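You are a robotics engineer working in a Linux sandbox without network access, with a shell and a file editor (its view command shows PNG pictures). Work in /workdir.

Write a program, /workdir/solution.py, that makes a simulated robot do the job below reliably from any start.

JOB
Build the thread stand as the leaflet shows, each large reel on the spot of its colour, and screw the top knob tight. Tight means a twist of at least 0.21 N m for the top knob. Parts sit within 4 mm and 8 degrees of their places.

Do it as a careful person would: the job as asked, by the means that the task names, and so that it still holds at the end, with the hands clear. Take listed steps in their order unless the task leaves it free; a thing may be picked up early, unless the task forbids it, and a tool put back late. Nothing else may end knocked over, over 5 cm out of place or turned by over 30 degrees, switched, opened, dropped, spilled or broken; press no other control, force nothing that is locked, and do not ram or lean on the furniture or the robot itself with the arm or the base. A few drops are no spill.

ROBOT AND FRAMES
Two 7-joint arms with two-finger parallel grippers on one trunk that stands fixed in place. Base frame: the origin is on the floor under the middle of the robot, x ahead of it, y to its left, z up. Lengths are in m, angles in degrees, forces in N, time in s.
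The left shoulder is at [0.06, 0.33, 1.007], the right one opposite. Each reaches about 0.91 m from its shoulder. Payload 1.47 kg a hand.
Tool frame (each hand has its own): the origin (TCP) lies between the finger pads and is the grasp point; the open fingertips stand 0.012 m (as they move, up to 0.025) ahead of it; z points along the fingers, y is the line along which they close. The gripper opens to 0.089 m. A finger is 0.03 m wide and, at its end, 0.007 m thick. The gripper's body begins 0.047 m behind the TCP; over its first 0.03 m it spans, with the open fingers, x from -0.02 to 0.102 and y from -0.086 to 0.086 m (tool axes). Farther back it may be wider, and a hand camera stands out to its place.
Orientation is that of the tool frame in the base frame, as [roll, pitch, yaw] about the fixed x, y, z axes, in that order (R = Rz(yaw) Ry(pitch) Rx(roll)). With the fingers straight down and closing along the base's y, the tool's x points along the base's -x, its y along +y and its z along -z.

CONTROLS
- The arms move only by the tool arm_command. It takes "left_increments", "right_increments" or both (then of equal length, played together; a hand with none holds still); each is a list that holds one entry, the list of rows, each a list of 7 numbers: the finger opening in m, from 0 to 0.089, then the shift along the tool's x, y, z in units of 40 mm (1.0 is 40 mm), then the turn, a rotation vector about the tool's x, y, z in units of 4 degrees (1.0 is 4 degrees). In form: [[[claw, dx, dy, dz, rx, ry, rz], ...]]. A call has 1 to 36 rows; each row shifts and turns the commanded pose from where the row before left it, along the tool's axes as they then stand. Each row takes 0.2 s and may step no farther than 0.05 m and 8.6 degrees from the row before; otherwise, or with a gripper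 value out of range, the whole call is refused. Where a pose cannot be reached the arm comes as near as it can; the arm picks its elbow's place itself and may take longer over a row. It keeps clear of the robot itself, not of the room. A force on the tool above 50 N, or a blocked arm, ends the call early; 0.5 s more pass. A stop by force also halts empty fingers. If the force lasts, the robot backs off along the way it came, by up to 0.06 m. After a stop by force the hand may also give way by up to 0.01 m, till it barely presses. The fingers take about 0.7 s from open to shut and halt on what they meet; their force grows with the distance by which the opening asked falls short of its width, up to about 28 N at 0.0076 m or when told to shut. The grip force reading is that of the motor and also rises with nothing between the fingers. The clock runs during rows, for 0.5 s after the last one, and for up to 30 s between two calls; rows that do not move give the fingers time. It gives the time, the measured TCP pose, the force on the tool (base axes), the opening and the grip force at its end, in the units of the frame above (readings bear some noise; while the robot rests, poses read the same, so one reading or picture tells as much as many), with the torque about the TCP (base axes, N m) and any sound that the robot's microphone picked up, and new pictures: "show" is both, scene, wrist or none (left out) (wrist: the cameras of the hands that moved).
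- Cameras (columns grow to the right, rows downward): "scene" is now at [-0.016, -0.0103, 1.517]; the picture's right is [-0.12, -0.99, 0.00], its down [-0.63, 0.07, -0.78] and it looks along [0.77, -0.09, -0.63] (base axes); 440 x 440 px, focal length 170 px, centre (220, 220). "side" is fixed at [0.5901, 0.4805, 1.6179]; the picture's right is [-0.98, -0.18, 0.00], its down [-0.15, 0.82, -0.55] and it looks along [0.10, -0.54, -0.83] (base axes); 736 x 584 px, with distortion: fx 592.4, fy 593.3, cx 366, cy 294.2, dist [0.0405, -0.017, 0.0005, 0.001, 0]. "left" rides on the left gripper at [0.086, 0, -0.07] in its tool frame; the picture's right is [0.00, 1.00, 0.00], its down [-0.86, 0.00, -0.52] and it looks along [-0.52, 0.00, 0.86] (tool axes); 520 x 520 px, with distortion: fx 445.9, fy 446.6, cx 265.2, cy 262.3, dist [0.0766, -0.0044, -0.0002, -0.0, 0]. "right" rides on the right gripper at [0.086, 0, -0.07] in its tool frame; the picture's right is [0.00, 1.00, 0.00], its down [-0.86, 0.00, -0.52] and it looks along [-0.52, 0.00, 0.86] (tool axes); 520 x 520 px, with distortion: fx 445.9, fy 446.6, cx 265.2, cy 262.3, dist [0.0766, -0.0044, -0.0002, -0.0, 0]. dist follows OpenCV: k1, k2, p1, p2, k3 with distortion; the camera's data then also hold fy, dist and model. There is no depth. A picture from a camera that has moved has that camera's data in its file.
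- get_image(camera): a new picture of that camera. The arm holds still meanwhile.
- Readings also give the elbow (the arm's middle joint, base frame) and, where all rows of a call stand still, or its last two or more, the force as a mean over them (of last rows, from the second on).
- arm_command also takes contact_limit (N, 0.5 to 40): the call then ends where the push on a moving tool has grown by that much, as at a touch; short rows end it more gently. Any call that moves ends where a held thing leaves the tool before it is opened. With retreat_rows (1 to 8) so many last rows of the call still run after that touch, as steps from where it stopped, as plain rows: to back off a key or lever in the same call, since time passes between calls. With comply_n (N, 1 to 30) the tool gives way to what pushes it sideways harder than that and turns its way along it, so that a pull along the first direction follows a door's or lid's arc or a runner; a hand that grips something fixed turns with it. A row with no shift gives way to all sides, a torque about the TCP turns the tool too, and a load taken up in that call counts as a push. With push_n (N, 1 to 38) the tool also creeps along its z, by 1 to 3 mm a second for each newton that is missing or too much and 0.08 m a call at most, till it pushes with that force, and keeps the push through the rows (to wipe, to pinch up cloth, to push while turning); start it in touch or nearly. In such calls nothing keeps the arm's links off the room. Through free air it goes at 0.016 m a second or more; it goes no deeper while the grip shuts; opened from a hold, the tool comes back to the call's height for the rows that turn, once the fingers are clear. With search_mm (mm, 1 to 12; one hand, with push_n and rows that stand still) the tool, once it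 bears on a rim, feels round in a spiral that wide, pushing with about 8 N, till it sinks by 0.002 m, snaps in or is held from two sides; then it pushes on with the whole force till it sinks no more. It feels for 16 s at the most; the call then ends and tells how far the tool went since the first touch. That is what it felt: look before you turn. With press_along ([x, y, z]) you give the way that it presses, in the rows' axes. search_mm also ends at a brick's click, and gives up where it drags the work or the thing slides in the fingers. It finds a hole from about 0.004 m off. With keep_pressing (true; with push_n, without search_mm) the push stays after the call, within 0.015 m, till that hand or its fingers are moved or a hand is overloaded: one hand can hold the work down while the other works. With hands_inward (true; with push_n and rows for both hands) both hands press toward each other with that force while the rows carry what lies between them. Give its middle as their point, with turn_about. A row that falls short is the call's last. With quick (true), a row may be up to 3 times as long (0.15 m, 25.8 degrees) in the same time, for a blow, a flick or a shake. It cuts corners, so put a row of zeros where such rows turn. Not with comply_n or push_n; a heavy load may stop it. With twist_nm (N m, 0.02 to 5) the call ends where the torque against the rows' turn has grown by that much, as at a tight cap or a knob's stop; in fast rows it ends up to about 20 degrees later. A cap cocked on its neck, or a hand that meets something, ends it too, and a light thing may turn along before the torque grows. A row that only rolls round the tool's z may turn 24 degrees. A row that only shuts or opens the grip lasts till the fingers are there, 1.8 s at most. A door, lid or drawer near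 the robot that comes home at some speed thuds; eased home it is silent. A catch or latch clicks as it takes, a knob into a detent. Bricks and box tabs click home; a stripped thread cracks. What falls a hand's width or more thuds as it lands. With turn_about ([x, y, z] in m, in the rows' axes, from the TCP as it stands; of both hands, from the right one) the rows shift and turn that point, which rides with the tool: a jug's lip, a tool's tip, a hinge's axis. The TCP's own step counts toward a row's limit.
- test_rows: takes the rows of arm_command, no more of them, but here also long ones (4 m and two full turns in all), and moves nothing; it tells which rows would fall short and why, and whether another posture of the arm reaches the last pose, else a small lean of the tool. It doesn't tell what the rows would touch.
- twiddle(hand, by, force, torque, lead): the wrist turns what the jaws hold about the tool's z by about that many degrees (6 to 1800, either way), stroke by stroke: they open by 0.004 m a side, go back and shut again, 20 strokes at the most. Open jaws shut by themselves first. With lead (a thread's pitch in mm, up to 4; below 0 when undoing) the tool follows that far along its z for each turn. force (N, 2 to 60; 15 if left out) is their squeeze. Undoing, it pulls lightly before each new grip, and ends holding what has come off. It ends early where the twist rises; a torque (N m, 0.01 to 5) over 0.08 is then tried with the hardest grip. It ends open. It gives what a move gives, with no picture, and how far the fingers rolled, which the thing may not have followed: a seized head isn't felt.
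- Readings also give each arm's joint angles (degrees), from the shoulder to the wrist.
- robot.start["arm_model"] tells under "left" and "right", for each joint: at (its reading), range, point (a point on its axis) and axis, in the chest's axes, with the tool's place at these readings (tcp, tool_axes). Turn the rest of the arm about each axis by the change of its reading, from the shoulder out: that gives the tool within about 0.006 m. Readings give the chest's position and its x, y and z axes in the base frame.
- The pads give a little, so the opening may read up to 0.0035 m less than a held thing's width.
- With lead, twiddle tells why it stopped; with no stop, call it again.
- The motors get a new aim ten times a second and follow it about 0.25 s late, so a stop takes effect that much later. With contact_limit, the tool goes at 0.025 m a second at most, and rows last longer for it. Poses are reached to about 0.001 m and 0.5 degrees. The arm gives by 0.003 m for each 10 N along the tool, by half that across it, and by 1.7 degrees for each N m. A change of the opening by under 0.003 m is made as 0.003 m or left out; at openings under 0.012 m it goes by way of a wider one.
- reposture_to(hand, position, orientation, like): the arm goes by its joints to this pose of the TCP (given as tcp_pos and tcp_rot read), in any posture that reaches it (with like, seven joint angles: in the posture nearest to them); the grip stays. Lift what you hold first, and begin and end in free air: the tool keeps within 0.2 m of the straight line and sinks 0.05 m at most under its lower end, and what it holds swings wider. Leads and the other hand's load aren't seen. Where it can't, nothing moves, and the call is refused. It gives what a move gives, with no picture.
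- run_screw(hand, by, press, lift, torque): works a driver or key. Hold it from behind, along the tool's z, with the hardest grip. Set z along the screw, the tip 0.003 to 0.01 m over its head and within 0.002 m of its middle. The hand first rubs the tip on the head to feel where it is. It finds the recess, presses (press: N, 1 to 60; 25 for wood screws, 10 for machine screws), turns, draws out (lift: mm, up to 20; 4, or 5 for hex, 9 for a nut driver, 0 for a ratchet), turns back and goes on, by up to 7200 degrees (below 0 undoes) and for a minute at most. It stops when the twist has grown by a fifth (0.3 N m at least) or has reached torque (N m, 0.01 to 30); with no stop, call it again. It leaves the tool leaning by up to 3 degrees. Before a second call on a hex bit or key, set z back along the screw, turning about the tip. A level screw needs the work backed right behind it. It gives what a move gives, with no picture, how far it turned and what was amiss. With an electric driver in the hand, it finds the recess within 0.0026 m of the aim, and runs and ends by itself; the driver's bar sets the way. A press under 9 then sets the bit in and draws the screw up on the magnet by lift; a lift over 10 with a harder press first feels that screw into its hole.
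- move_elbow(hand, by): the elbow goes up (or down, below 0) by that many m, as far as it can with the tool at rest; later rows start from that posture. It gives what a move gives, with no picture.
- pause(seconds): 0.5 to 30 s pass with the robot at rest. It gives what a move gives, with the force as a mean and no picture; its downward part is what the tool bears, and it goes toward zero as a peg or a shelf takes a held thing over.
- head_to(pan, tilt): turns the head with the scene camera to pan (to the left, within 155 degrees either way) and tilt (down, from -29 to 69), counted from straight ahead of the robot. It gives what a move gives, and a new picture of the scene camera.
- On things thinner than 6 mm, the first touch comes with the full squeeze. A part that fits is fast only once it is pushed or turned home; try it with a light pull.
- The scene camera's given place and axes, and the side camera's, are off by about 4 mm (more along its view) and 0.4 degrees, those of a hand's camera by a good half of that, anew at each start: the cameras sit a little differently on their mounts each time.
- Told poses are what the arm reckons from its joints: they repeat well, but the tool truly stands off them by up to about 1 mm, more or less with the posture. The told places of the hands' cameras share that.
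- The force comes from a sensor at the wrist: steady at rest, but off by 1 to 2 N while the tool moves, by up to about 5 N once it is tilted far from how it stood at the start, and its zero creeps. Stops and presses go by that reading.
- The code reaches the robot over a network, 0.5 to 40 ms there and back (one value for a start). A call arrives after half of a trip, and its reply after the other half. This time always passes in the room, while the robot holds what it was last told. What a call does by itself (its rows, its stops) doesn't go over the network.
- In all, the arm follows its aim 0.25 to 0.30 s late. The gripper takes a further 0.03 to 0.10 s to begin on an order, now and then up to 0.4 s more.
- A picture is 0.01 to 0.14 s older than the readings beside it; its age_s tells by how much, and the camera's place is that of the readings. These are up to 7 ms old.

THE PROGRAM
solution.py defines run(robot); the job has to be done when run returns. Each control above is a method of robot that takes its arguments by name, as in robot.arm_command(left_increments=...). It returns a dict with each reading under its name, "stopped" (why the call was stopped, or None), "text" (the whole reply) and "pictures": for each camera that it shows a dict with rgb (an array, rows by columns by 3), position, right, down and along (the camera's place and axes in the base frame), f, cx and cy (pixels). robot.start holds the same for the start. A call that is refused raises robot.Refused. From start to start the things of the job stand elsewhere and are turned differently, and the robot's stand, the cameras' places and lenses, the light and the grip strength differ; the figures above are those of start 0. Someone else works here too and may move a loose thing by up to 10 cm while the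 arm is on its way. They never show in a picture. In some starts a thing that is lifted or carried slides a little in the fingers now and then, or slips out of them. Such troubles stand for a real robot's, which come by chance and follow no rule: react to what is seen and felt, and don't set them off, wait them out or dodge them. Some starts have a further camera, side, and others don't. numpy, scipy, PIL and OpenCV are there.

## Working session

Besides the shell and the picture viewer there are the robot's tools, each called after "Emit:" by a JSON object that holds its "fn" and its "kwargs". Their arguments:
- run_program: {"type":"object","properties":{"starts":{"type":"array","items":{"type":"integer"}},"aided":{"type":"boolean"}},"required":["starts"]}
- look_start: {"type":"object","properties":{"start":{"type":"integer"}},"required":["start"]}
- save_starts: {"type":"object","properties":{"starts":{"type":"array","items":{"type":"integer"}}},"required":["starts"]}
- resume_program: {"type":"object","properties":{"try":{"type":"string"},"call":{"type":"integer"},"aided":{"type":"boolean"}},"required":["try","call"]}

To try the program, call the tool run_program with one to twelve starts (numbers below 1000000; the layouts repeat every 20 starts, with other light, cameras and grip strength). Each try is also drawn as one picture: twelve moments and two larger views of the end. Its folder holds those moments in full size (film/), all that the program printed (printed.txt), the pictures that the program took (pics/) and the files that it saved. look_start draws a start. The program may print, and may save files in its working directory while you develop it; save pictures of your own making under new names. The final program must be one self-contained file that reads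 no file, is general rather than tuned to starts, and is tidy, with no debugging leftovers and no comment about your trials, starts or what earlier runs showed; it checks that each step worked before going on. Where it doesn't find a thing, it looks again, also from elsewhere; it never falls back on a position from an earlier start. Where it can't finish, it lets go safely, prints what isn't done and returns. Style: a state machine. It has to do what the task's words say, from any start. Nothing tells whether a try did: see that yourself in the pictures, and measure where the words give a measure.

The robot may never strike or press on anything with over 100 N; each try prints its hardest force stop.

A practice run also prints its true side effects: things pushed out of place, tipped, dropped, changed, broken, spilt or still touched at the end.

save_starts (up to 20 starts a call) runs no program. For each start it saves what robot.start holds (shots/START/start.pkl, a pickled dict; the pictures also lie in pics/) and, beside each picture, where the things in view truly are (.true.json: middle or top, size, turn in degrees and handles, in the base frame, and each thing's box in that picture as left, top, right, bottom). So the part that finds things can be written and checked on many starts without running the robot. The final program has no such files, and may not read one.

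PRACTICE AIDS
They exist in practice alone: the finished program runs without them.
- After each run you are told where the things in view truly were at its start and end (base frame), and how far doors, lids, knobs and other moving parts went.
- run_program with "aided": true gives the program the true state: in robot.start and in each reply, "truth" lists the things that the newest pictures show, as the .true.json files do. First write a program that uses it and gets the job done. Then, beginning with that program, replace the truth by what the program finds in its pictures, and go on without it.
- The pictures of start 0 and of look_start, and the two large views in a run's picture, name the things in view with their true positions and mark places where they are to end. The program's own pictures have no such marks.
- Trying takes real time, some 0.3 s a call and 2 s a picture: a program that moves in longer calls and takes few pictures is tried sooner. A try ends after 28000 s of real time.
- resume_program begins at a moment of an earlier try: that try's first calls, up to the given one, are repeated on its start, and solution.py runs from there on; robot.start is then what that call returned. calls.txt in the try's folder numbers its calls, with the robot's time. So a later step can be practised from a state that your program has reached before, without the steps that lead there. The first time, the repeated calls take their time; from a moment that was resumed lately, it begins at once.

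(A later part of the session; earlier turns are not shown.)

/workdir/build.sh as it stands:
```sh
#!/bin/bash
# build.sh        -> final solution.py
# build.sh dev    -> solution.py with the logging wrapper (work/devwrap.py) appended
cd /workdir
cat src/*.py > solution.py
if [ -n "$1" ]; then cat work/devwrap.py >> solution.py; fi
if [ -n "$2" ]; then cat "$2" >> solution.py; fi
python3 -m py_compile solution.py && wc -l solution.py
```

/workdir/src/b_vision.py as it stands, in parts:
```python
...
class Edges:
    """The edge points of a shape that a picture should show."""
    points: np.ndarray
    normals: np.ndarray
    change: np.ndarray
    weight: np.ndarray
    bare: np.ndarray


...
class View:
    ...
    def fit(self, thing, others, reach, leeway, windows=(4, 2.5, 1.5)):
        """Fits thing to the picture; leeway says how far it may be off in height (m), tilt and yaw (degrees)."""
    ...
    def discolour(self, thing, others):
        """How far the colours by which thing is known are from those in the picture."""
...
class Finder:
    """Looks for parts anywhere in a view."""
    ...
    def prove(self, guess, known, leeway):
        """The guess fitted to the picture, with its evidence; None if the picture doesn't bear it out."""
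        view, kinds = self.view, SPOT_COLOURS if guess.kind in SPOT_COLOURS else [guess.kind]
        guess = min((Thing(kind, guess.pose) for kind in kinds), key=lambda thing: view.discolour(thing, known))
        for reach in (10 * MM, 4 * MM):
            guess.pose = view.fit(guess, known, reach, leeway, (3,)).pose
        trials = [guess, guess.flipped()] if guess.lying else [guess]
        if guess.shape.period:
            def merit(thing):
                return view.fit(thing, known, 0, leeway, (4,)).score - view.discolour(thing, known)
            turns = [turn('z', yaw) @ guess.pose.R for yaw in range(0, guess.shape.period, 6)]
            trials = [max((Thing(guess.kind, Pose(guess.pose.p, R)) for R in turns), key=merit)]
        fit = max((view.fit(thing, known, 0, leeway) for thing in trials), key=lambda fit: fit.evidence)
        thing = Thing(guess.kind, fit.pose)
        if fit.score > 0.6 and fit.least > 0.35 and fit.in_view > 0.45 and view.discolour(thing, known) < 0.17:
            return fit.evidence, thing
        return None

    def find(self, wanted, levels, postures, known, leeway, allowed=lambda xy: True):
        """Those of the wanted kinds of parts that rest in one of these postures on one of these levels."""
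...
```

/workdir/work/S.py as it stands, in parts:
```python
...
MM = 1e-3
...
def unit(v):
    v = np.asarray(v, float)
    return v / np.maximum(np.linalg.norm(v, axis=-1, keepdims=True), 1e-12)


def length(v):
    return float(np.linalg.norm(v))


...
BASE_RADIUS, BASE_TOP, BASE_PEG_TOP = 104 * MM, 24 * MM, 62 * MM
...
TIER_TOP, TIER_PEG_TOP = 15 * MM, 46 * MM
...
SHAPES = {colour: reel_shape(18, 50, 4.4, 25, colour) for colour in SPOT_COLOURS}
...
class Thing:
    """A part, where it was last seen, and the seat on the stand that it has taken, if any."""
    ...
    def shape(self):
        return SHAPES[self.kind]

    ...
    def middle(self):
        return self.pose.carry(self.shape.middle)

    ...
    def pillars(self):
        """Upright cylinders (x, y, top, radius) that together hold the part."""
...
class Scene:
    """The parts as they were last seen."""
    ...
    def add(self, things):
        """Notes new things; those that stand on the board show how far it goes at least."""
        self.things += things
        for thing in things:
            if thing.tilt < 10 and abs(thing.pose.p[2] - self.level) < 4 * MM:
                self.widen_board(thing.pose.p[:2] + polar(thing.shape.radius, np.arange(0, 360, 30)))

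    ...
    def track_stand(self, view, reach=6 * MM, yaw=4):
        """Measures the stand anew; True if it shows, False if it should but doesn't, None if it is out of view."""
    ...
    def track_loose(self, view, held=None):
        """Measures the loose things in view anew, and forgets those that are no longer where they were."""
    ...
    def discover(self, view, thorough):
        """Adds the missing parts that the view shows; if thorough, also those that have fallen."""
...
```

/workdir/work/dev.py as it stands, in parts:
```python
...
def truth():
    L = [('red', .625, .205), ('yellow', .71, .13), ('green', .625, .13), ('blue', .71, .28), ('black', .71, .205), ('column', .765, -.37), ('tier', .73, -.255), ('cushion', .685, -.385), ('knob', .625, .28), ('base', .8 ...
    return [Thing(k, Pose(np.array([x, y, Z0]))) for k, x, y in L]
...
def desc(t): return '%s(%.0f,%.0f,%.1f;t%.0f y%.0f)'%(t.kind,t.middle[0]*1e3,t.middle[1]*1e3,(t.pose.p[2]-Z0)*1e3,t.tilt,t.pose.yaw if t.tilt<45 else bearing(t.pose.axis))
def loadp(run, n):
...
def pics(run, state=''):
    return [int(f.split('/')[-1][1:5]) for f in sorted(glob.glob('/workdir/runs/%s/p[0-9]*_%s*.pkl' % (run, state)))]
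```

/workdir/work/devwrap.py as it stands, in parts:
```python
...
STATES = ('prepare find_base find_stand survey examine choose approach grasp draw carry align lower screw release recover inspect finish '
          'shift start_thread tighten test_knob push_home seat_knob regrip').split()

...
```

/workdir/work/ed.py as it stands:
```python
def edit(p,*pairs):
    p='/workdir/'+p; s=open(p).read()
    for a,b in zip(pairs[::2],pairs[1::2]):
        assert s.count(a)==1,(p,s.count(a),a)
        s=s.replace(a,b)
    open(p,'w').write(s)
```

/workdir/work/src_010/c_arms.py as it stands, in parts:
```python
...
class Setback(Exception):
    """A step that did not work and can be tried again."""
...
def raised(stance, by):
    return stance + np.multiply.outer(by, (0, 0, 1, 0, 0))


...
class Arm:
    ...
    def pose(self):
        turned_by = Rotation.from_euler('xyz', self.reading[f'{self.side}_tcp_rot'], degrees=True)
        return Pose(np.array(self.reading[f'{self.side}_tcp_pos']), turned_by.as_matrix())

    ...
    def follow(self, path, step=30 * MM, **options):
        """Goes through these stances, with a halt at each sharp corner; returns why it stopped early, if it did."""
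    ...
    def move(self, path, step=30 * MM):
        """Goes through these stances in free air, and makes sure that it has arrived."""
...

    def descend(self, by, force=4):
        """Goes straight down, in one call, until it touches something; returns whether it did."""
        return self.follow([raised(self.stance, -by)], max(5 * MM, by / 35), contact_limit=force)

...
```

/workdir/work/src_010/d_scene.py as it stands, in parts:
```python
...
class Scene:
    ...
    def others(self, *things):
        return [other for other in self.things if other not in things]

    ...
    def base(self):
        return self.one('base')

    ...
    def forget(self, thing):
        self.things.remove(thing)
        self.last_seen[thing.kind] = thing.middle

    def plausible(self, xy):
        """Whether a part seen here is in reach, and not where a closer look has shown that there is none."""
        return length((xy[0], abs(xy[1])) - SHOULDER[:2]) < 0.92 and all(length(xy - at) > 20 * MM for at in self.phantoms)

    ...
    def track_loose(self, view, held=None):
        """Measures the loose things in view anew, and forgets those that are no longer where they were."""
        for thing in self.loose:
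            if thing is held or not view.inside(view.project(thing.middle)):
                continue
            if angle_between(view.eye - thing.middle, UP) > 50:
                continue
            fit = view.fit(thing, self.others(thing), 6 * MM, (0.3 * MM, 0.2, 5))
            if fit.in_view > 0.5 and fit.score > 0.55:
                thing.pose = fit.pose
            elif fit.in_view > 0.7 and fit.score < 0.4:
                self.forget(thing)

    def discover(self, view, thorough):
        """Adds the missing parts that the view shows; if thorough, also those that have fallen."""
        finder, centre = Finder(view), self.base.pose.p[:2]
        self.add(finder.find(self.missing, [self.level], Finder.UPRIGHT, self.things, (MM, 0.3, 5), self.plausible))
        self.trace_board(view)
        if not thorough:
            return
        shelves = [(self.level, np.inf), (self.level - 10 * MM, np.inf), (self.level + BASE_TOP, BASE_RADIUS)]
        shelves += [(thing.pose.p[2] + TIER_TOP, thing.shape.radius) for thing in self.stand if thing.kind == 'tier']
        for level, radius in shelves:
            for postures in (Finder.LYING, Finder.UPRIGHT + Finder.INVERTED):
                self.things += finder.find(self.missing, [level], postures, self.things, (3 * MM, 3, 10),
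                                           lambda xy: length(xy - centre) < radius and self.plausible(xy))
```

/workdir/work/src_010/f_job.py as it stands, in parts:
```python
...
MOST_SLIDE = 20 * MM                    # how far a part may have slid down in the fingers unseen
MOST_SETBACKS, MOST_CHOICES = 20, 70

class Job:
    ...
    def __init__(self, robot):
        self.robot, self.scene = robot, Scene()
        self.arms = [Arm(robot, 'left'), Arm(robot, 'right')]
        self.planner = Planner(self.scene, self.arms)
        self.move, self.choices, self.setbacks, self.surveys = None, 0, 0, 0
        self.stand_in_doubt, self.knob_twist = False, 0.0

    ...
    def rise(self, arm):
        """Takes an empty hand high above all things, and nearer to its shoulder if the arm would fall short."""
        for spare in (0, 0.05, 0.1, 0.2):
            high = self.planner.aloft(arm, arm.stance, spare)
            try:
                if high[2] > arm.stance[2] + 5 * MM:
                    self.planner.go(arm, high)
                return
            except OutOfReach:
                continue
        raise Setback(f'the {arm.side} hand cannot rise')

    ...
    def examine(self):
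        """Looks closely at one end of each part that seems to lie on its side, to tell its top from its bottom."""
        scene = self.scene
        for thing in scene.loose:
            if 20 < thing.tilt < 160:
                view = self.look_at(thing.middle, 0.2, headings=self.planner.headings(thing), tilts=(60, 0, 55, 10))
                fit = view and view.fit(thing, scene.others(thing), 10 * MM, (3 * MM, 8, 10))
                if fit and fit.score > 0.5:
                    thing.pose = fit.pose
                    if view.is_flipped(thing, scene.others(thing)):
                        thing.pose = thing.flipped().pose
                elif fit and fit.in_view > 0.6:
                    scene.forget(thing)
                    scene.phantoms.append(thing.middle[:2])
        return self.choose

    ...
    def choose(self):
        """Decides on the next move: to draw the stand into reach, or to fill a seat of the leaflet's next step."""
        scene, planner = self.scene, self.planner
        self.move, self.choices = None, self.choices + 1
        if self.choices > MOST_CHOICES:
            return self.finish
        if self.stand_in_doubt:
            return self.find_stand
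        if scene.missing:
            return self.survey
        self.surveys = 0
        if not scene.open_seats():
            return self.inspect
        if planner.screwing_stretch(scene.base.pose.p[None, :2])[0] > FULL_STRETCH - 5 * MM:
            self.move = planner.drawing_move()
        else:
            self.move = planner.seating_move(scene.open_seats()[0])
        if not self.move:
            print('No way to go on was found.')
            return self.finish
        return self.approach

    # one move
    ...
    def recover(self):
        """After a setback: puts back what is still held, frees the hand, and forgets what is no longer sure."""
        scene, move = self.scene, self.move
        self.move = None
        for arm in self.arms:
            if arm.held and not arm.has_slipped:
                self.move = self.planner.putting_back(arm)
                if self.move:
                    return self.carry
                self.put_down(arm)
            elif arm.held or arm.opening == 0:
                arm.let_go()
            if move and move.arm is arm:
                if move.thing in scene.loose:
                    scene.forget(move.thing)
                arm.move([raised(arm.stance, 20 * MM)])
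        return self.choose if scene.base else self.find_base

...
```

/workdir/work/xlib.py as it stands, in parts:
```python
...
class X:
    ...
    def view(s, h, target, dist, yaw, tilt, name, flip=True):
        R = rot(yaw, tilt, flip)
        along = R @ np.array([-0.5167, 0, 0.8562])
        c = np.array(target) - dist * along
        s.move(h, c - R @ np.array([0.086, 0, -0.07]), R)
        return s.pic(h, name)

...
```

```bash
cd /workdir; sed -i 's/| (owner > 0) \& thing.lying/| thing.lying/' src/b_vision.py; python3 - <<'E'
import sys; sys.path.insert(0,'work')
from ed import edit
edit('src/b_vision.py','fit.in_view > 0.45 and view.discolour','fit.in_view > 0.55 and view.discolour',
'''    """The edge points of a shape that a picture should show."""''',
'''    """The edge points of a shape that a picture should show; bare are those whose change of colour is unsure."""''')
edit('src/d_scene.py',
'''            if fit.in_view > 0.5 and fit.score > 0.55:
                thing.pose = fit.pose
            elif fit.in_view > 0.7 and fit.score < 0.4:
                self.forget(thing)
''','''            if fit.in_view > 0.7 and fit.score - 2 * view.discolour(Thing(thing.kind, fit.pose), self.others(thing)) < 0.27:
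                self.forget(thing)
            elif fit.in_view > 0.5 and fit.score > 0.55:
                thing.pose = fit.pose
''',
'''        finder, centre = Finder(view), self.base.pose.p[:2]
''','''        finder = Finder(view)
''',
'''        shelves = [(self.level, np.inf), (self.level - 10 * MM, np.inf), (self.level + BASE_TOP, BASE_RADIUS)]
        shelves += [(thing.pose.p[2] + TIER_TOP, thing.shape.radius) for thing in self.stand if thing.kind == 'tier']
        for level, radius in shelves:
            for postures in (Finder.LYING, Finder.UPRIGHT + Finder.INVERTED):
                self.things += finder.find(self.missing, [level], postures, self.things, (3 * MM, 3, 10),
                                           lambda xy: length(xy - centre) < radius and self.plausible(xy))
''','''        shelves = [(0, 0, self.level, np.inf), (0, 0, self.level - 10 * MM, np.inf)]
        shelves += [pillar for thing in self.things if thing.tilt < 10 for pillar in thing.pillars() if pillar[3] > 0.05]
        for *centre, level, radius in shelves:
            for postures in (Finder.LYING, Finder.UPRIGHT + Finder.INVERTED):
                self.things += finder.find(self.missing, [level], postures, self.things, (3 * MM, 3, 10),
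                                           lambda xy: length(xy - centre) < radius and self.plausible(xy))
''',
'''    def plausible(self, xy):''','''    def dismiss(self, thing):
        """Forgets a thing that seemed to lie there, and takes nothing at that place for a part for a while."""
        self.forget(thing)
        self.phantoms.append(thing.middle[:2])

    def plausible(self, xy):''')
edit('src/c_arms.py','''    def descend(self, by, force=4):''','''    def draw_back(self):
        """Goes a little way up and toward the shoulder, unless it touches something."""
        self.follow([self.stance + 20 * MM * np.r_[unit((self.shoulder - self.stance[:3])[:2]), 1, 0, 0]], contact_limit=4)

    def descend(self, by, force=4):''')
edit('src/f_job.py','''            except OutOfReach:
                continue
        raise Setback(f'the {arm.side} hand cannot rise')''','''            except OutOfReach:
                arm.draw_back()
        raise Setback(f'the {arm.side} hand cannot rise')''',
'''                    scene.forget(thing)
                    scene.phantoms.append(thing.middle[:2])
''','''                    scene.dismiss(thing)
''',
'''        if not self.move:
            print('No way to go on was found.')
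            return self.finish
        return self.approach
''','''        return self.approach if self.move else self.rethink

    def rethink(self):
        """With no move in sight, forgets the loose things, so that they are looked for anew."""
        scene = self.scene
        self.dead_ends += 1
        if self.dead_ends > MOST_DEAD_ENDS:
            print('No way to go on was found.')
            return self.finish
        for thing in scene.loose:
            (scene.dismiss if thing.lying else scene.forget)(thing)
        for arm in self.arms:
            arm.failed.clear()
        return self.choose
''',
'''MOST_SETBACKS, MOST_CHOICES = 20, 70''','''MOST_SETBACKS, MOST_CHOICES, MOST_DEAD_ENDS = 20, 70, 2''',
'''        self.move, self.choices, self.setbacks, self.surveys = None, 0, 0, 0''','''        self.move, self.choices, self.setbacks, self.surveys, self.dead_ends = None, 0, 0, 0, 0''',
'''                arm.move([raised(arm.stance, 20 * MM)])
        return self.choose if''','''                arm.follow([raised(arm.stance, 20 * MM)])
        return self.choose if''')
E
sed -i "s/'shift start_thread/'rethink shift start_thread/" work/devwrap.py
python3 - <<'E'
import sys; sys.path.insert(0,'work')
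from dev import *
print(SHAPES['base'].pillars.round(4)); print(SHAPES['tier'].pillars.round(4))
E
```

```text
[[-0.076   0.      0.062   0.003 ]
 [-0.0235 -0.0723  0.062   0.003 ]
 [-0.0235  0.0723  0.062   0.003 ]
 [ 0.      0.      0.024   0.104 ]
 [ 0.      0.      0.172   0.0085]
 [ 0.      0.      0.186   0.003 ]
 [ 0.0615 -0.0447  0.062   0.003 ]
 [ 0.0615  0.0447  0.062   0.003 ]]
[[-0.047   0.      0.046   0.003 ]
 [-0.     -0.047   0.046   0.003 ]
 [ 0.      0.      0.015   0.0657]
 [ 0.      0.      0.038   0.0162]
 [ 0.      0.047   0.046   0.003 ]
 [ 0.047   0.      0.046   0.003 ]]
```

```bash
cd /workdir; cat > work/t32.py <<'E'
import sys; sys.path.insert(0,'/workdir/work')
from dev import *
T0=truth()
for run in sys.argv[1:]:
    P=pics(run,'survey')[:3]; v=loadp(run,P[0]); sc=Scene(); sc.level=v.things[0].pose.p[2]; sc.add(v.things[:1]); out=[]
    for n in P:
        v=loadp(run,n); sc.track_stand(v); sc.track_loose(v); sc.discover(v,False)
        out.append((len(sc.missing),[desc(t) for t in sc.things if not any(o.kind==t.kind and length(o.middle-t.middle)<.006 for o in T0)]))
    print(run,out,sc.missing)
E
python3 work/t32.py 009_start{16..27} > /tmp/a.txt & python3 work/t32.py 010_start{28..39} > /tmp/b.txt; wait; cat /tmp/a.txt /tmp/b.txt
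```

```text
009_start16 [(9, []), (6, []), (0, [])] []
009_start17 [(9, []), (6, []), (0, [])] []
009_start18 [(9, []), (6, []), (0, [])] []
009_start19 [(9, []), (6, []), (0, [])] []
009_start20 [(9, []), (6, []), (0, [])] []
009_start21 [(9, ['yellow(713,135,2.5;t0 y0)', 'black(713,212,2.2;t0 y-0)', 'green(627,136,2.0;t0 y0)']), (6, ['yellow(707,135,2.5;t0 y0)']), (0, ['yellow(707,135,2.5;t0 y0)'])] []
009_start22 [(9, []), (6, []), (0, [])] []
009_start23 [(9, []), (6, []), (0, [])] []
009_start24 [(8, []), (6, []), (0, [])] []
009_start25 [(9, []), (6, []), (0, [])] []
009_start26 [(10, []), (6, []), (0, [])] []
009_start27 [(9, []), (6, []), (0, [])] []
010_start28 [(9, []), (6, []), (0, [])] []
010_start29 [(9, []), (6, []), (0, [])] []
010_start30 [(9, []), (6, []), (0, [])] []
010_start31 [(9, []), (6, []), (0, [])] []
010_start32 [(9, []), (6, []), (0, [])] []
010_start33 [(9, []), (6, []), (0, [])] []
010_start34 [(9, []), (6, []), (0, [])] []
010_start35 [(9, []), (6, []), (0, [])] []
010_start36 [(8, []), (6, []), (0, [])] []
010_start37 [(9, []), (6, []), (0, [])] []
010_start38 [(9, []), (6, []), (0, [])] []
010_start39 [(9, []), (6, []), (0, [])] []
```

```bash
cd /workdir; cat work/mm.sh; ./build.sh dev; N=3 timeout 560 work/mm.sh "slip=0.1 slide=0.2 mover=0.1" 1 2 3 4
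```

```text
#!/bin/bash
# mm.sh "opts" seeds...
export OMP_NUM_THREADS=1 OPENBLAS_NUM_THREADS=1
o=$1; shift
printf '%s\n' "$@" | xargs -P2 -I{} sh -c "python3 /workdir/work/mock.py {} $o > /tmp/mock_{}.txt 2>&1"
for s in "$@"; do echo "--- $s"; grep -v "is in place" /tmp/mock_$s.txt | cut -c1-200 | tail -${N:-14}; done
2025 solution.py
--- 1
The stand is built; its knob takes 0.33 N m.
END t832 calls 629
RESULT seed 1 OK wall 275
--- 2
The stand is built; its knob takes 0.33 N m.
END t488 calls 359
RESULT seed 2 OK wall 62
--- 3
The stand is built; its knob takes 0.33 N m.
END t543 calls 403
RESULT seed 3 OK wall 66
--- 4
The stand is built; its knob takes 0.33 N m.
END t719 calls 551
RESULT seed 4 OK wall 91
```

```bash
cd /workdir; ./build.sh dev; rm -rf work/src_011; cp -r src work/src_011; df -h /workdir | tail -1
```

```text
2025 solution.py
/dev/vda        252G  3.1G   79G   4% /
```

Emit:
{"fn": "run_program", "kwargs": {"starts": [100,101,102,103,104,105,106,107,108,109,110,111]}}

```text
start 100: the program ran to its end; ended at 632 s after 338 calls; force stops 0; side effects: none; picture: runs/011_start100/film.png
truly, at the start (base frame, m): red cotton reel middle [0.625, 0.205, 0.774], turned -90.0 degrees; yellow cotton reel middle [0.71, 0.13, 0.774], turned -90.0 degrees; green cotton reel middle [0.625, 0.13, 0.774], turned -90.0 degrees; blue cotton reel middle [0.71, 0.28, 0.774], turned -90.0 degrees; black cotton reel middle [0.71, 0.205, 0.774], turned -90.0 degrees; turned column middle [0.765, -0.37, 0.786], turned -90.0 degrees; upper tier middle [0.73, -0.255, 0.772], turned -90.0 degrees; small cream reel middle [0.605, -0.205, 0.766], turned -90.0 degrees; small cream reel middle [0.605, -0.265, 0.766], turned -90.0 degrees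; small cream reel middle [0.605, -0.325, 0.766], turned -90.0 degrees; small cream reel middle [0.605, -0.385, 0.766], turned -90.0 degrees; red pincushion middle [0.685, -0.385, 0.767], turned -90.0 degrees; top knob middle [0.625, 0.28, 0.76], turned -90.0 degrees
truly, at the end (base frame, m): red cotton reel middle [0.594, -0.064, 0.798], turned -105.0 degrees; yellow cotton reel middle [0.646, -0.136, 0.798], turned -101.0 degrees; green cotton reel middle [0.731, -0.109, 0.798], turned -90.0 degrees; blue cotton reel middle [0.73, -0.019, 0.798], turned -135.0 degrees; black cotton reel middle [0.645, 0.008, 0.798], turned -99.0 degrees; turned column middle [0.669, -0.065, 0.81], turned -55.0 degrees; upper tier middle [0.669, -0.064, 0.871], turned -91.0 degrees; small cream reel middle [0.716, -0.065, 0.881], turned -99.0 degrees; small cream reel middle [0.669, -0.11, 0.881], turned -16.0 degrees; small cream reel middle [0.67, -0.017, 0.881], turned -16.0 degrees; small cream reel middle [0.623, -0.063, 0.881], turned -64.0 degrees; red pincushion middle [0.67, -0.064, 0.904], turned -45.0 degrees; top knob middle [0.67, -0.064, 0.933], turned -87.0 degrees
The yellow reel is in place.
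The green reel is in place.
The black reel is in place.
The red reel is in place.
The blue reel is in place.
The column is in place.
The upper tier is in place.
The small reel 1 is in place.
The small reel 4 is in place.
The small reel 2 is in place.
The small reel 3 is in place.
The pincushion is in place.
The top knob is tight.
The stand is built; its knob takes 0.37 N m.
END t632 calls 338

start 101: the program ran to its end; ended at 714 s after 380 calls; force stops 0; side effects: none; picture: runs/011_start101/film.png
truly, at the start (base frame, m): red cotton reel middle [0.625, 0.205, 0.774], turned -90.0 degrees; yellow cotton reel middle [0.71, 0.13, 0.774], turned -90.0 degrees; green cotton reel middle [0.625, 0.13, 0.774], turned -90.0 degrees; blue cotton reel middle [0.71, 0.28, 0.774], turned -90.0 degrees; black cotton reel middle [0.71, 0.205, 0.774], turned -90.0 degrees; turned column middle [0.765, -0.37, 0.786], turned -90.0 degrees; upper tier middle [0.73, -0.255, 0.772], turned -90.0 degrees; small cream reel middle [0.605, -0.205, 0.766], turned -90.0 degrees; small cream reel middle [0.605, -0.265, 0.766], turned -90.0 degrees; small cream reel middle [0.605, -0.325, 0.766], turned -90.0 degrees; small cream reel middle [0.605, -0.385, 0.766], turned -90.0 degrees; red pincushion middle [0.685, -0.385, 0.767], turned -90.0 degrees; top knob middle [0.625, 0.28, 0.76], turned -90.0 degrees
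truly, at the end (base frame, m): red cotton reel middle [0.588, -0.067, 0.798], turned -105.0 degrees; yellow cotton reel middle [0.64, -0.139, 0.798], turned -96.0 degrees; green cotton reel middle [0.725, -0.112, 0.798], turned -90.0 degrees; blue cotton reel middle [0.727, -0.024, 0.798], turned -151.0 degrees; black cotton reel middle [0.642, 0.004, 0.798], turned -99.0 degrees; turned column middle [0.665, -0.068, 0.81], turned -60.0 degrees; upper tier middle [0.664, -0.068, 0.871], turned -91.0 degrees; small cream reel middle [0.712, -0.069, 0.881], turned -72.0 degrees; small cream reel middle [0.664, -0.114, 0.881], turned -17.0 degrees; small cream reel middle [0.664, -0.022, 0.881], turned -16.0 degrees; small cream reel middle [0.618, -0.067, 0.881], turned -77.0 degrees; red pincushion middle [0.664, -0.069, 0.904], turned -51.0 degrees; top knob middle [0.664, -0.068, 0.933], turned -147.0 degrees
The green reel is in place.
The yellow reel is in place.
The red reel is in place.
The black reel is in place.
The blue reel is in place.
The column is in place.
The upper tier is in place.
The small reel 1 is in place.
The small reel 4 is in place.
The small reel 2 is in place.
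The small reel 3 is in place.
The pincushion is in place.
The top knob is tight.
The stand is built; its knob takes 0.27 N m.
END t714 calls 380

start 102: the program ran to its end; ended at 650 s after 343 calls; force stops 0; side effects: none; picture: runs/011_start102/film.png
truly, at the start (base frame, m): red cotton reel middle [0.625, 0.205, 0.774], turned -90.0 degrees; yellow cotton reel middle [0.71, 0.13, 0.774], turned -90.0 degrees; green cotton reel middle [0.625, 0.13, 0.774], turned -90.0 degrees; blue cotton reel middle [0.71, 0.28, 0.774], turned -90.0 degrees; black cotton reel middle [0.71, 0.205, 0.774], turned -90.0 degrees; turned column middle [0.765, -0.37, 0.786], turned -90.0 degrees; upper tier middle [0.73, -0.255, 0.772], turned -90.0 degrees; small cream reel middle [0.605, -0.205, 0.766], turned -90.0 degrees; small cream reel middle [0.605, -0.265, 0.766], turned -90.0 degrees; small cream reel middle [0.605, -0.325, 0.766], turned -90.0 degrees; small cream reel middle [0.605, -0.385, 0.766], turned -90.0 degrees; red pincushion middle [0.685, -0.385, 0.767], turned -90.0 degrees; top knob middle [0.625, 0.28, 0.76], turned -90.0 degrees
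truly, at the end (base frame, m): red cotton reel middle [0.598, -0.081, 0.798], turned -105.0 degrees; yellow cotton reel middle [0.65, -0.153, 0.798], turned -105.0 degrees; green cotton reel middle [0.735, -0.126, 0.798], turned -90.0 degrees; blue cotton reel middle [0.735, -0.037, 0.798], turned -150.0 degrees; black cotton reel middle [0.65, -0.01, 0.798], turned -104.0 degrees; turned column middle [0.674, -0.081, 0.81], turned -60.0 degrees; upper tier middle [0.674, -0.081, 0.871], turned -91.0 degrees; small cream reel middle [0.721, -0.081, 0.881], turned -121.0 degrees; small cream reel middle [0.674, -0.127, 0.881], turned -17.0 degrees; small cream reel middle [0.674, -0.034, 0.881], turned -90.0 degrees; small cream reel middle [0.628, -0.081, 0.881], turned -75.0 degrees; red pincushion middle [0.674, -0.081, 0.904], turned -45.0 degrees; top knob middle [0.674, -0.081, 0.933], turned -135.0 degrees
The yellow reel is in place.
The green reel is in place.
The black reel is in place.
The red reel is in place.
The blue reel is in place.
The column is in place.
The upper tier is in place.
The small reel 1 is in place.
The small reel 4 is in place.
The small reel 2 is in place.
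The small reel 3 is in place.
The pincushion is in place.
The top knob is tight.
The stand is built; its knob takes 0.44 N m.
END t650 calls 343

start 103: the program ran to its end; ended at 714 s after 393 calls; force stops 0; side effects: none; picture: runs/011_start103/film.png
truly, at the start (base frame, m): red cotton reel middle [0.625, 0.205, 0.774], turned -90.0 degrees; yellow cotton reel middle [0.71, 0.13, 0.774], turned -90.0 degrees; green cotton reel middle [0.625, 0.13, 0.774], turned -90.0 degrees; blue cotton reel middle [0.71, 0.28, 0.774], turned -90.0 degrees; black cotton reel middle [0.71, 0.205, 0.774], turned -90.0 degrees; turned column middle [0.765, -0.37, 0.786], turned -90.0 degrees; upper tier middle [0.73, -0.255, 0.772], turned -90.0 degrees; small cream reel middle [0.605, -0.205, 0.766], turned -90.0 degrees; small cream reel middle [0.605, -0.265, 0.766], turned -90.0 degrees; small cream reel middle [0.605, -0.325, 0.766], turned -90.0 degrees; small cream reel middle [0.605, -0.385, 0.766], turned -90.0 degrees; red pincushion middle [0.685, -0.385, 0.767], turned -90.0 degrees; top knob middle [0.625, 0.28, 0.76], turned -90.0 degrees; blue felt board middle [0.74, -0.05, 0.744], turned -90.0 degrees
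truly, at the end (base frame, m): red cotton reel middle [0.596, -0.075, 0.798], turned -105.0 degrees; yellow cotton reel middle [0.648, -0.146, 0.798], turned -104.0 degrees; green cotton reel middle [0.733, -0.118, 0.798], turned -94.0 degrees; blue cotton reel middle [0.733, -0.028, 0.798], turned -135.0 degrees; black cotton reel middle [0.647, -0.003, 0.798], turned -105.0 degrees; turned column middle [0.672, -0.075, 0.81], turned -61.0 degrees; upper tier middle [0.672, -0.075, 0.871], turned -91.0 degrees; small cream reel middle [0.719, -0.075, 0.881], turned -98.0 degrees; small cream reel middle [0.671, -0.122, 0.881], turned -17.0 degrees; small cream reel middle [0.672, -0.027, 0.881], turned -90.0 degrees; small cream reel middle [0.625, -0.074, 0.881], turned -76.0 degrees; red pincushion middle [0.672, -0.074, 0.904], turned -45.0 degrees; top knob middle [0.672, -0.074, 0.933], turned 164.0 degrees
The yellow reel is in place.
The green reel is in place.
The black reel is in place.
The red reel is in place.
The blue reel is in place.
The column is in place.
The upper tier is in place.
The small reel 1 is in place.
The small reel 4 is in place.
The small reel 2 is in place.
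The small reel 3 is in place.
The pincushion is in place.
Setback: the knob slipped out of the right hand
The top knob is tight.
The stand is built; its knob takes 0.43 N m.
END t714 calls 393

start 104: the program ran to its end; ended at 623 s after 336 calls; force stops 0; side effects: none; picture: runs/011_start104/film.png
truly, at the start (base frame, m): red cotton reel middle [0.625, 0.205, 0.774], turned -90.0 degrees; yellow cotton reel middle [0.71, 0.13, 0.774], turned -90.0 degrees; green cotton reel middle [0.625, 0.13, 0.774], turned -90.0 degrees; blue cotton reel middle [0.71, 0.28, 0.774], turned -90.0 degrees; black cotton reel middle [0.71, 0.205, 0.774], turned -90.0 degrees; turned column middle [0.765, -0.37, 0.786], turned -90.0 degrees; upper tier middle [0.73, -0.255, 0.772], turned -90.0 degrees; small cream reel middle [0.605, -0.205, 0.766], turned -90.0 degrees; small cream reel middle [0.605, -0.265, 0.766], turned -90.0 degrees; small cream reel middle [0.605, -0.325, 0.766], turned -90.0 degrees; small cream reel middle [0.605, -0.385, 0.766], turned -90.0 degrees; red pincushion middle [0.685, -0.385, 0.767], turned -90.0 degrees; top knob middle [0.625, 0.28, 0.76], turned -90.0 degrees
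truly, at the end (base frame, m): red cotton reel middle [0.592, -0.063, 0.798], turned -104.0 degrees; yellow cotton reel middle [0.645, -0.135, 0.798], turned -99.0 degrees; green cotton reel middle [0.729, -0.108, 0.798], turned -90.0 degrees; blue cotton reel middle [0.73, -0.019, 0.798], turned -151.0 degrees; black cotton reel middle [0.645, 0.009, 0.798], turned -119.0 degrees; turned column middle [0.667, -0.064, 0.81], turned -60.0 degrees; upper tier middle [0.668, -0.063, 0.871], turned -90.0 degrees; small cream reel middle [0.715, -0.063, 0.881], turned -99.0 degrees; small cream reel middle [0.667, -0.11, 0.881], turned -16.0 degrees; small cream reel middle [0.668, -0.016, 0.881], turned -16.0 degrees; small cream reel middle [0.621, -0.063, 0.881], turned -76.0 degrees; red pincushion middle [0.668, -0.063, 0.904], turned -45.0 degrees; top knob middle [0.668, -0.064, 0.933], turned 166.0 degrees
The green reel is in place.
The yellow reel is in place.
The black reel is in place.
The red reel is in place.
The blue reel is in place.
The column is in place.
The upper tier is in place.
The small reel 1 is in place.
The small reel 4 is in place.
The small reel 2 is in place.
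The small reel 3 is in place.
The pincushion is in place.
The top knob is tight.
The stand is built; its knob takes 0.38 N m.
END t623 calls 336

start 105: the program ran to its end; ended at 631 s after 330 calls; force stops 0; side effects: none; picture: runs/011_start105/film.png
truly, at the start (base frame, m): red cotton reel middle [0.625, 0.205, 0.774], turned -90.0 degrees; yellow cotton reel middle [0.71, 0.13, 0.774], turned -90.0 degrees; green cotton reel middle [0.625, 0.13, 0.774], turned -90.0 degrees; blue cotton reel middle [0.71, 0.28, 0.774], turned -90.0 degrees; black cotton reel middle [0.71, 0.205, 0.774], turned -90.0 degrees; turned column middle [0.765, -0.37, 0.786], turned -90.0 degrees; upper tier middle [0.73, -0.255, 0.772], turned -90.0 degrees; small cream reel middle [0.605, -0.205, 0.766], turned -90.0 degrees; small cream reel middle [0.605, -0.265, 0.766], turned -90.0 degrees; small cream reel middle [0.605, -0.325, 0.766], turned -90.0 degrees; small cream reel middle [0.605, -0.385, 0.766], turned -90.0 degrees; red pincushion middle [0.685, -0.385, 0.767], turned -90.0 degrees; top knob middle [0.625, 0.28, 0.76], turned -90.0 degrees
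truly, at the end (base frame, m): red cotton reel middle [0.594, -0.06, 0.798], turned -105.0 degrees; yellow cotton reel middle [0.647, -0.132, 0.798], turned -99.0 degrees; green cotton reel middle [0.731, -0.105, 0.798], turned -76.0 degrees; blue cotton reel middle [0.733, -0.016, 0.798], turned -150.0 degrees; black cotton reel middle [0.647, 0.013, 0.798], turned -101.0 degrees; turned column middle [0.671, -0.06, 0.81], turned -60.0 degrees; upper tier middle [0.671, -0.06, 0.871], turned -90.0 degrees; small cream reel middle [0.717, -0.06, 0.881], turned -75.0 degrees; small cream reel middle [0.671, -0.107, 0.881], turned -16.0 degrees; small cream reel middle [0.67, -0.013, 0.881], turned -15.0 degrees; small cream reel middle [0.624, -0.06, 0.881], turned -75.0 degrees; red pincushion middle [0.671, -0.061, 0.904], turned -45.0 degrees; top knob middle [0.67, -0.06, 0.933], turned -164.0 degrees
The yellow reel is in place.
The green reel is in place.
The black reel is in place.
The red reel is in place.
The blue reel is in place.
The column is in place.
The upper tier is in place.
The small reel 1 is in place.
The small reel 4 is in place.
The small reel 2 is in place.
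The small reel 3 is in place.
The pincushion is in place.
The top knob is tight.
The stand is built; its knob takes 0.33 N m.
END t631 calls 330

start 106: the program ran to its end; ended at 703 s after 363 calls; force stops 0; side effects: none; picture: runs/011_start106/film.png
truly, at the start (base frame, m): red cotton reel middle [0.625, 0.205, 0.774], turned -90.0 degrees; yellow cotton reel middle [0.71, 0.13, 0.774], turned -90.0 degrees; green cotton reel middle [0.625, 0.13, 0.774], turned -90.0 degrees; blue cotton reel middle [0.71, 0.28, 0.774], turned -90.0 degrees; black cotton reel middle [0.71, 0.205, 0.774], turned -90.0 degrees; turned column middle [0.765, -0.37, 0.786], turned -90.0 degrees; upper tier middle [0.73, -0.255, 0.772], turned -90.0 degrees; small cream reel middle [0.605, -0.205, 0.766], turned -90.0 degrees; small cream reel middle [0.605, -0.265, 0.766], turned -90.0 degrees; small cream reel middle [0.605, -0.325, 0.766], turned -90.0 degrees; small cream reel middle [0.605, -0.385, 0.766], turned -90.0 degrees; red pincushion middle [0.685, -0.385, 0.767], turned -90.0 degrees; top knob middle [0.625, 0.28, 0.76], turned -90.0 degrees
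truly, at the end (base frame, m): red cotton reel middle [0.598, -0.074, 0.798], turned -106.0 degrees; yellow cotton reel middle [0.652, -0.147, 0.798], turned -98.0 degrees; green cotton reel middle [0.736, -0.12, 0.798], turned -90.0 degrees; blue cotton reel middle [0.736, -0.031, 0.798], turned -135.0 degrees; black cotton reel middle [0.652, -0.003, 0.798], turned -97.0 degrees; turned column middle [0.675, -0.075, 0.81], turned -60.0 degrees; upper tier middle [0.675, -0.075, 0.871], turned -90.0 degrees; small cream reel middle [0.722, -0.075, 0.881], turned -98.0 degrees; small cream reel middle [0.674, -0.121, 0.881], turned -15.0 degrees; small cream reel middle [0.674, -0.028, 0.881], turned -75.0 degrees; small cream reel middle [0.629, -0.074, 0.881], turned -75.0 degrees; red pincushion middle [0.674, -0.075, 0.904], turned -45.0 degrees; top knob middle [0.674, -0.075, 0.933], turned 153.0 degrees
The yellow reel is in place.
The green reel is in place.
The black reel is in place.
The red reel is in place.
The blue reel is in place.
The column is in place.
The upper tier is in place.
The small reel 1 is in place.
The small reel 4 is in place.
The small reel 2 is in place.
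The small reel 3 is in place.
The pincushion is in place.
Setback: the knob slipped out of the right hand
The top knob is tight.
The stand is built; its knob takes 0.29 N m.
END t702 calls 363

start 107: the program ran to its end; ended at 712 s after 387 calls; force stops 0; side effects: none; picture: runs/011_start107/film.png
truly, at the start (base frame, m): red cotton reel middle [0.625, 0.205, 0.774], turned -90.0 degrees; yellow cotton reel middle [0.71, 0.13, 0.774], turned -90.0 degrees; green cotton reel middle [0.625, 0.13, 0.774], turned -90.0 degrees; blue cotton reel middle [0.71, 0.28, 0.774], turned -90.0 degrees; black cotton reel middle [0.71, 0.205, 0.774], turned -90.0 degrees; turned column middle [0.765, -0.37, 0.786], turned -90.0 degrees; upper tier middle [0.73, -0.255, 0.772], turned -90.0 degrees; small cream reel middle [0.605, -0.205, 0.766], turned -90.0 degrees; small cream reel middle [0.605, -0.265, 0.766], turned -90.0 degrees; small cream reel middle [0.605, -0.325, 0.766], turned -90.0 degrees; small cream reel middle [0.605, -0.385, 0.766], turned -90.0 degrees; red pincushion middle [0.685, -0.385, 0.767], turned -90.0 degrees; top knob middle [0.625, 0.28, 0.76], turned -90.0 degrees; blue felt board middle [0.74, -0.05, 0.744], turned -90.0 degrees
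truly, at the end (base frame, m): red cotton reel middle [0.599, -0.074, 0.798], turned -105.0 degrees; yellow cotton reel middle [0.652, -0.146, 0.798], turned -98.0 degrees; green cotton reel middle [0.737, -0.117, 0.798], turned -90.0 degrees; blue cotton reel middle [0.736, -0.028, 0.798], turned -134.0 degrees; black cotton reel middle [0.652, -0.001, 0.798], turned -112.0 degrees; turned column middle [0.675, -0.075, 0.81], turned -97.0 degrees; upper tier middle [0.675, -0.074, 0.871], turned -90.0 degrees; small cream reel middle [0.722, -0.073, 0.881], turned -89.0 degrees; small cream reel middle [0.676, -0.121, 0.881], turned -15.0 degrees; small cream reel middle [0.675, -0.026, 0.881], turned -75.0 degrees; small cream reel middle [0.629, -0.073, 0.881], turned -75.0 degrees; red pincushion middle [0.675, -0.074, 0.904], turned -45.0 degrees; top knob middle [0.675, -0.074, 0.933], turned -148.0 degrees
The yellow reel is in place.
The green reel is in place.
Setback: the black slipped out of the left hand
The black reel is in place.
The red reel is in place.
The blue reel is in place.
Setback: the column slipped out of the right hand
The column is in place.
The upper tier is in place.
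The small reel 1 is in place.
The small reel 4 is in place.
The small reel 2 is in place.
The small reel 3 is in place.
The pincushion is in place.
The top knob is tight.
The stand is built; its knob takes 0.36 N m.
END t712 calls 387

start 108: the program ran to its end; ended at 782 s after 447 calls; force stops 0; side effects: none; picture: runs/011_start108/film.png
truly, at the start (base frame, m): red cotton reel middle [0.625, 0.205, 0.774], turned -90.0 degrees; yellow cotton reel middle [0.71, 0.13, 0.774], turned -90.0 degrees; green cotton reel middle [0.625, 0.13, 0.774], turned -90.0 degrees; blue cotton reel middle [0.71, 0.28, 0.774], turned -90.0 degrees; black cotton reel middle [0.71, 0.205, 0.774], turned -90.0 degrees; turned column middle [0.765, -0.37, 0.786], turned -90.0 degrees; upper tier middle [0.73, -0.255, 0.772], turned -90.0 degrees; small cream reel middle [0.605, -0.205, 0.766], turned -90.0 degrees; small cream reel middle [0.605, -0.265, 0.766], turned -90.0 degrees; small cream reel middle [0.605, -0.325, 0.766], turned -90.0 degrees; small cream reel middle [0.605, -0.385, 0.766], turned -90.0 degrees; red pincushion middle [0.685, -0.385, 0.767], turned -90.0 degrees; top knob middle [0.625, 0.28, 0.76], turned -90.0 degrees; blue felt board middle [0.74, -0.05, 0.744], turned -90.0 degrees
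truly, at the end (base frame, m): red cotton reel middle [0.592, -0.063, 0.798], turned -106.0 degrees; yellow cotton reel middle [0.644, -0.136, 0.798], turned -105.0 degrees; green cotton reel middle [0.729, -0.108, 0.798], turned -75.0 degrees; blue cotton reel middle [0.729, -0.02, 0.798], turned -135.0 degrees; black cotton reel middle [0.644, 0.007, 0.798], turned -90.0 degrees; turned column middle [0.668, -0.064, 0.81], turned -60.0 degrees; upper tier middle [0.668, -0.064, 0.871], turned -91.0 degrees; small cream reel middle [0.714, -0.065, 0.881], turned -98.0 degrees; small cream reel middle [0.668, -0.11, 0.881], turned -16.0 degrees; small cream reel middle [0.669, -0.016, 0.881], turned -15.0 degrees; small cream reel middle [0.621, -0.063, 0.881], turned -75.0 degrees; red pincushion middle [0.668, -0.065, 0.904], turned -45.0 degrees; top knob middle [0.668, -0.064, 0.933], turned -61.0 degrees
The yellow reel is in place.
The green reel is in place.
Setback: the black slipped out of the left hand
The black reel is in place.
The red reel is in place.
The blue reel is in place.
The column is in place.
The upper tier is in place.
The small reel 1 is in place.
The small reel 4 is in place.
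The small reel 2 is in place.
The small reel 3 is in place.
The pincushion is in place.
Setback: the knob slipped out of the right hand
Setback: the knob slipped out of the right hand
The top knob is tight.
The stand is built; its knob takes 0.42 N m.
END t782 calls 447

start 109: the program ran to its end; ended at 1096 s after 559 calls; force stops 0; side effects: none; picture: runs/011_start109/film.png
truly, at the start (base frame, m): red cotton reel middle [0.625, 0.205, 0.774], turned -90.0 degrees; yellow cotton reel middle [0.71, 0.13, 0.774], turned -90.0 degrees; green cotton reel middle [0.625, 0.13, 0.774], turned -90.0 degrees; blue cotton reel middle [0.71, 0.28, 0.774], turned -90.0 degrees; black cotton reel middle [0.71, 0.205, 0.774], turned -90.0 degrees; turned column middle [0.765, -0.37, 0.786], turned -90.0 degrees; upper tier middle [0.73, -0.255, 0.772], turned -90.0 degrees; small cream reel middle [0.605, -0.205, 0.766], turned -90.0 degrees; small cream reel middle [0.605, -0.265, 0.766], turned -90.0 degrees; small cream reel middle [0.605, -0.325, 0.766], turned -90.0 degrees; small cream reel middle [0.605, -0.385, 0.766], turned -90.0 degrees; red pincushion middle [0.685, -0.385, 0.767], turned -90.0 degrees; top knob middle [0.625, 0.28, 0.76], turned -90.0 degrees
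truly, at the end (base frame, m): red cotton reel middle [0.599, -0.076, 0.798], turned -105.0 degrees; yellow cotton reel middle [0.651, -0.147, 0.798], turned -97.0 degrees; green cotton reel middle [0.736, -0.119, 0.798], turned -90.0 degrees; blue cotton reel middle [0.736, -0.031, 0.798], turned -135.0 degrees; black cotton reel middle [0.652, -0.002, 0.798], turned -98.0 degrees; turned column middle [0.759, -0.252, 0.792], turned 14.0 degrees; upper tier middle [0.729, -0.255, 0.772], turned -90.0 degrees; small cream reel middle [0.604, -0.205, 0.766], turned -90.0 degrees; small cream reel middle [0.604, -0.265, 0.766], turned -90.0 degrees; small cream reel middle [0.604, -0.325, 0.766], turned -90.0 degrees; small cream reel middle [0.604, -0.385, 0.766], turned -90.0 degrees; red pincushion middle [0.684, -0.385, 0.767], turned -90.0 degrees; top knob middle [0.624, 0.28, 0.76], turned -90.0 degrees
The yellow reel is in place.
The green reel is in place.
The black reel is in place.
The red reel is in place.
The blue reel is in place.
Setback: the column slipped out of the right hand
No way to go on was found.
Not done: column, upper tier, small reel 1, small reel 2, small reel 3, small reel 4, pincushion, top knob, tightening the knob
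END t1096 calls 559

start 110: the program ran to its end; ended at 649 s after 337 calls; force stops 0; side effects: none; picture: runs/011_start110/film.png
truly, at the start (base frame, m): red cotton reel middle [0.625, 0.205, 0.774], turned -90.0 degrees; yellow cotton reel middle [0.71, 0.13, 0.774], turned -90.0 degrees; green cotton reel middle [0.625, 0.13, 0.774], turned -90.0 degrees; blue cotton reel middle [0.71, 0.28, 0.774], turned -90.0 degrees; black cotton reel middle [0.71, 0.205, 0.774], turned -90.0 degrees; turned column middle [0.765, -0.37, 0.786], turned -90.0 degrees; upper tier middle [0.73, -0.255, 0.772], turned -90.0 degrees; small cream reel middle [0.605, -0.205, 0.766], turned -90.0 degrees; small cream reel middle [0.605, -0.265, 0.766], turned -90.0 degrees; small cream reel middle [0.605, -0.325, 0.766], turned -90.0 degrees; small cream reel middle [0.605, -0.385, 0.766], turned -90.0 degrees; red pincushion middle [0.685, -0.385, 0.767], turned -90.0 degrees; top knob middle [0.625, 0.28, 0.76], turned -90.0 degrees
truly, at the end (base frame, m): red cotton reel middle [0.597, -0.075, 0.798], turned -105.0 degrees; yellow cotton reel middle [0.649, -0.148, 0.798], turned -99.0 degrees; green cotton reel middle [0.734, -0.119, 0.798], turned -90.0 degrees; blue cotton reel middle [0.734, -0.031, 0.798], turned -136.0 degrees; black cotton reel middle [0.649, -0.004, 0.798], turned -113.0 degrees; turned column middle [0.673, -0.075, 0.81], turned -60.0 degrees; upper tier middle [0.673, -0.075, 0.871], turned -89.0 degrees; small cream reel middle [0.72, -0.075, 0.881], turned -98.0 degrees; small cream reel middle [0.674, -0.122, 0.881], turned -30.0 degrees; small cream reel middle [0.672, -0.028, 0.881], turned -75.0 degrees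; small cream reel middle [0.627, -0.076, 0.881], turned -75.0 degrees; red pincushion middle [0.673, -0.074, 0.904], turned -45.0 degrees; top knob middle [0.673, -0.075, 0.933], turned -118.0 degrees
The yellow reel is in place.
The green reel is in place.
The black reel is in place.
The red reel is in place.
The blue reel is in place.
The column is in place.
The upper tier is in place.
The small reel 1 is in place.
The small reel 4 is in place.
The small reel 2 is in place.
The small reel 3 is in place.
The pincushion is in place.
The top knob is tight.
The stand is built; its knob takes 0.33 N m.
END t649 calls 337

start 111: the program ran to its end; ended at 641 s after 341 calls; force stops 0; side effects: none; picture: runs/011_start111/film.png
truly, at the start (base frame, m): red cotton reel middle [0.625, 0.205, 0.774], turned -90.0 degrees; yellow cotton reel middle [0.71, 0.13, 0.774], turned -90.0 degrees; green cotton reel middle [0.625, 0.13, 0.774], turned -90.0 degrees; blue cotton reel middle [0.71, 0.28, 0.774], turned -90.0 degrees; black cotton reel middle [0.71, 0.205, 0.774], turned -90.0 degrees; turned column middle [0.765, -0.37, 0.786], turned -90.0 degrees; upper tier middle [0.73, -0.255, 0.772], turned -90.0 degrees; small cream reel middle [0.605, -0.205, 0.766], turned -90.0 degrees; small cream reel middle [0.605, -0.265, 0.766], turned -90.0 degrees; small cream reel middle [0.605, -0.325, 0.766], turned -90.0 degrees; small cream reel middle [0.605, -0.385, 0.766], turned -90.0 degrees; red pincushion middle [0.685, -0.385, 0.767], turned -90.0 degrees; top knob middle [0.625, 0.28, 0.76], turned -90.0 degrees
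truly, at the end (base frame, m): red cotton reel middle [0.597, -0.07, 0.798], turned -104.0 degrees; yellow cotton reel middle [0.649, -0.142, 0.798], turned -98.0 degrees; green cotton reel middle [0.735, -0.115, 0.798], turned -90.0 degrees; blue cotton reel middle [0.734, -0.026, 0.798], turned -135.0 degrees; black cotton reel middle [0.649, 0.002, 0.798], turned -104.0 degrees; turned column middle [0.672, -0.071, 0.81], turned -60.0 degrees; upper tier middle [0.673, -0.071, 0.871], turned -90.0 degrees; small cream reel middle [0.719, -0.071, 0.881], turned -98.0 degrees; small cream reel middle [0.673, -0.117, 0.881], turned -16.0 degrees; small cream reel middle [0.673, -0.023, 0.881], turned -75.0 degrees; small cream reel middle [0.627, -0.07, 0.881], turned -75.0 degrees; red pincushion middle [0.673, -0.07, 0.904], turned -45.0 degrees; top knob middle [0.673, -0.07, 0.933], turned -147.0 degrees
The yellow reel is in place.
The green reel is in place.
The black reel is in place.
The red reel is in place.
The blue reel is in place.
The column is in place.
The upper tier is in place.
The small reel 1 is in place.
The small reel 4 is in place.
The small reel 2 is in place.
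The small reel 3 is in place.
The pincushion is in place.
The top knob is tight.
The stand is built; its knob takes 0.32 N m.
END t641 calls 341
```

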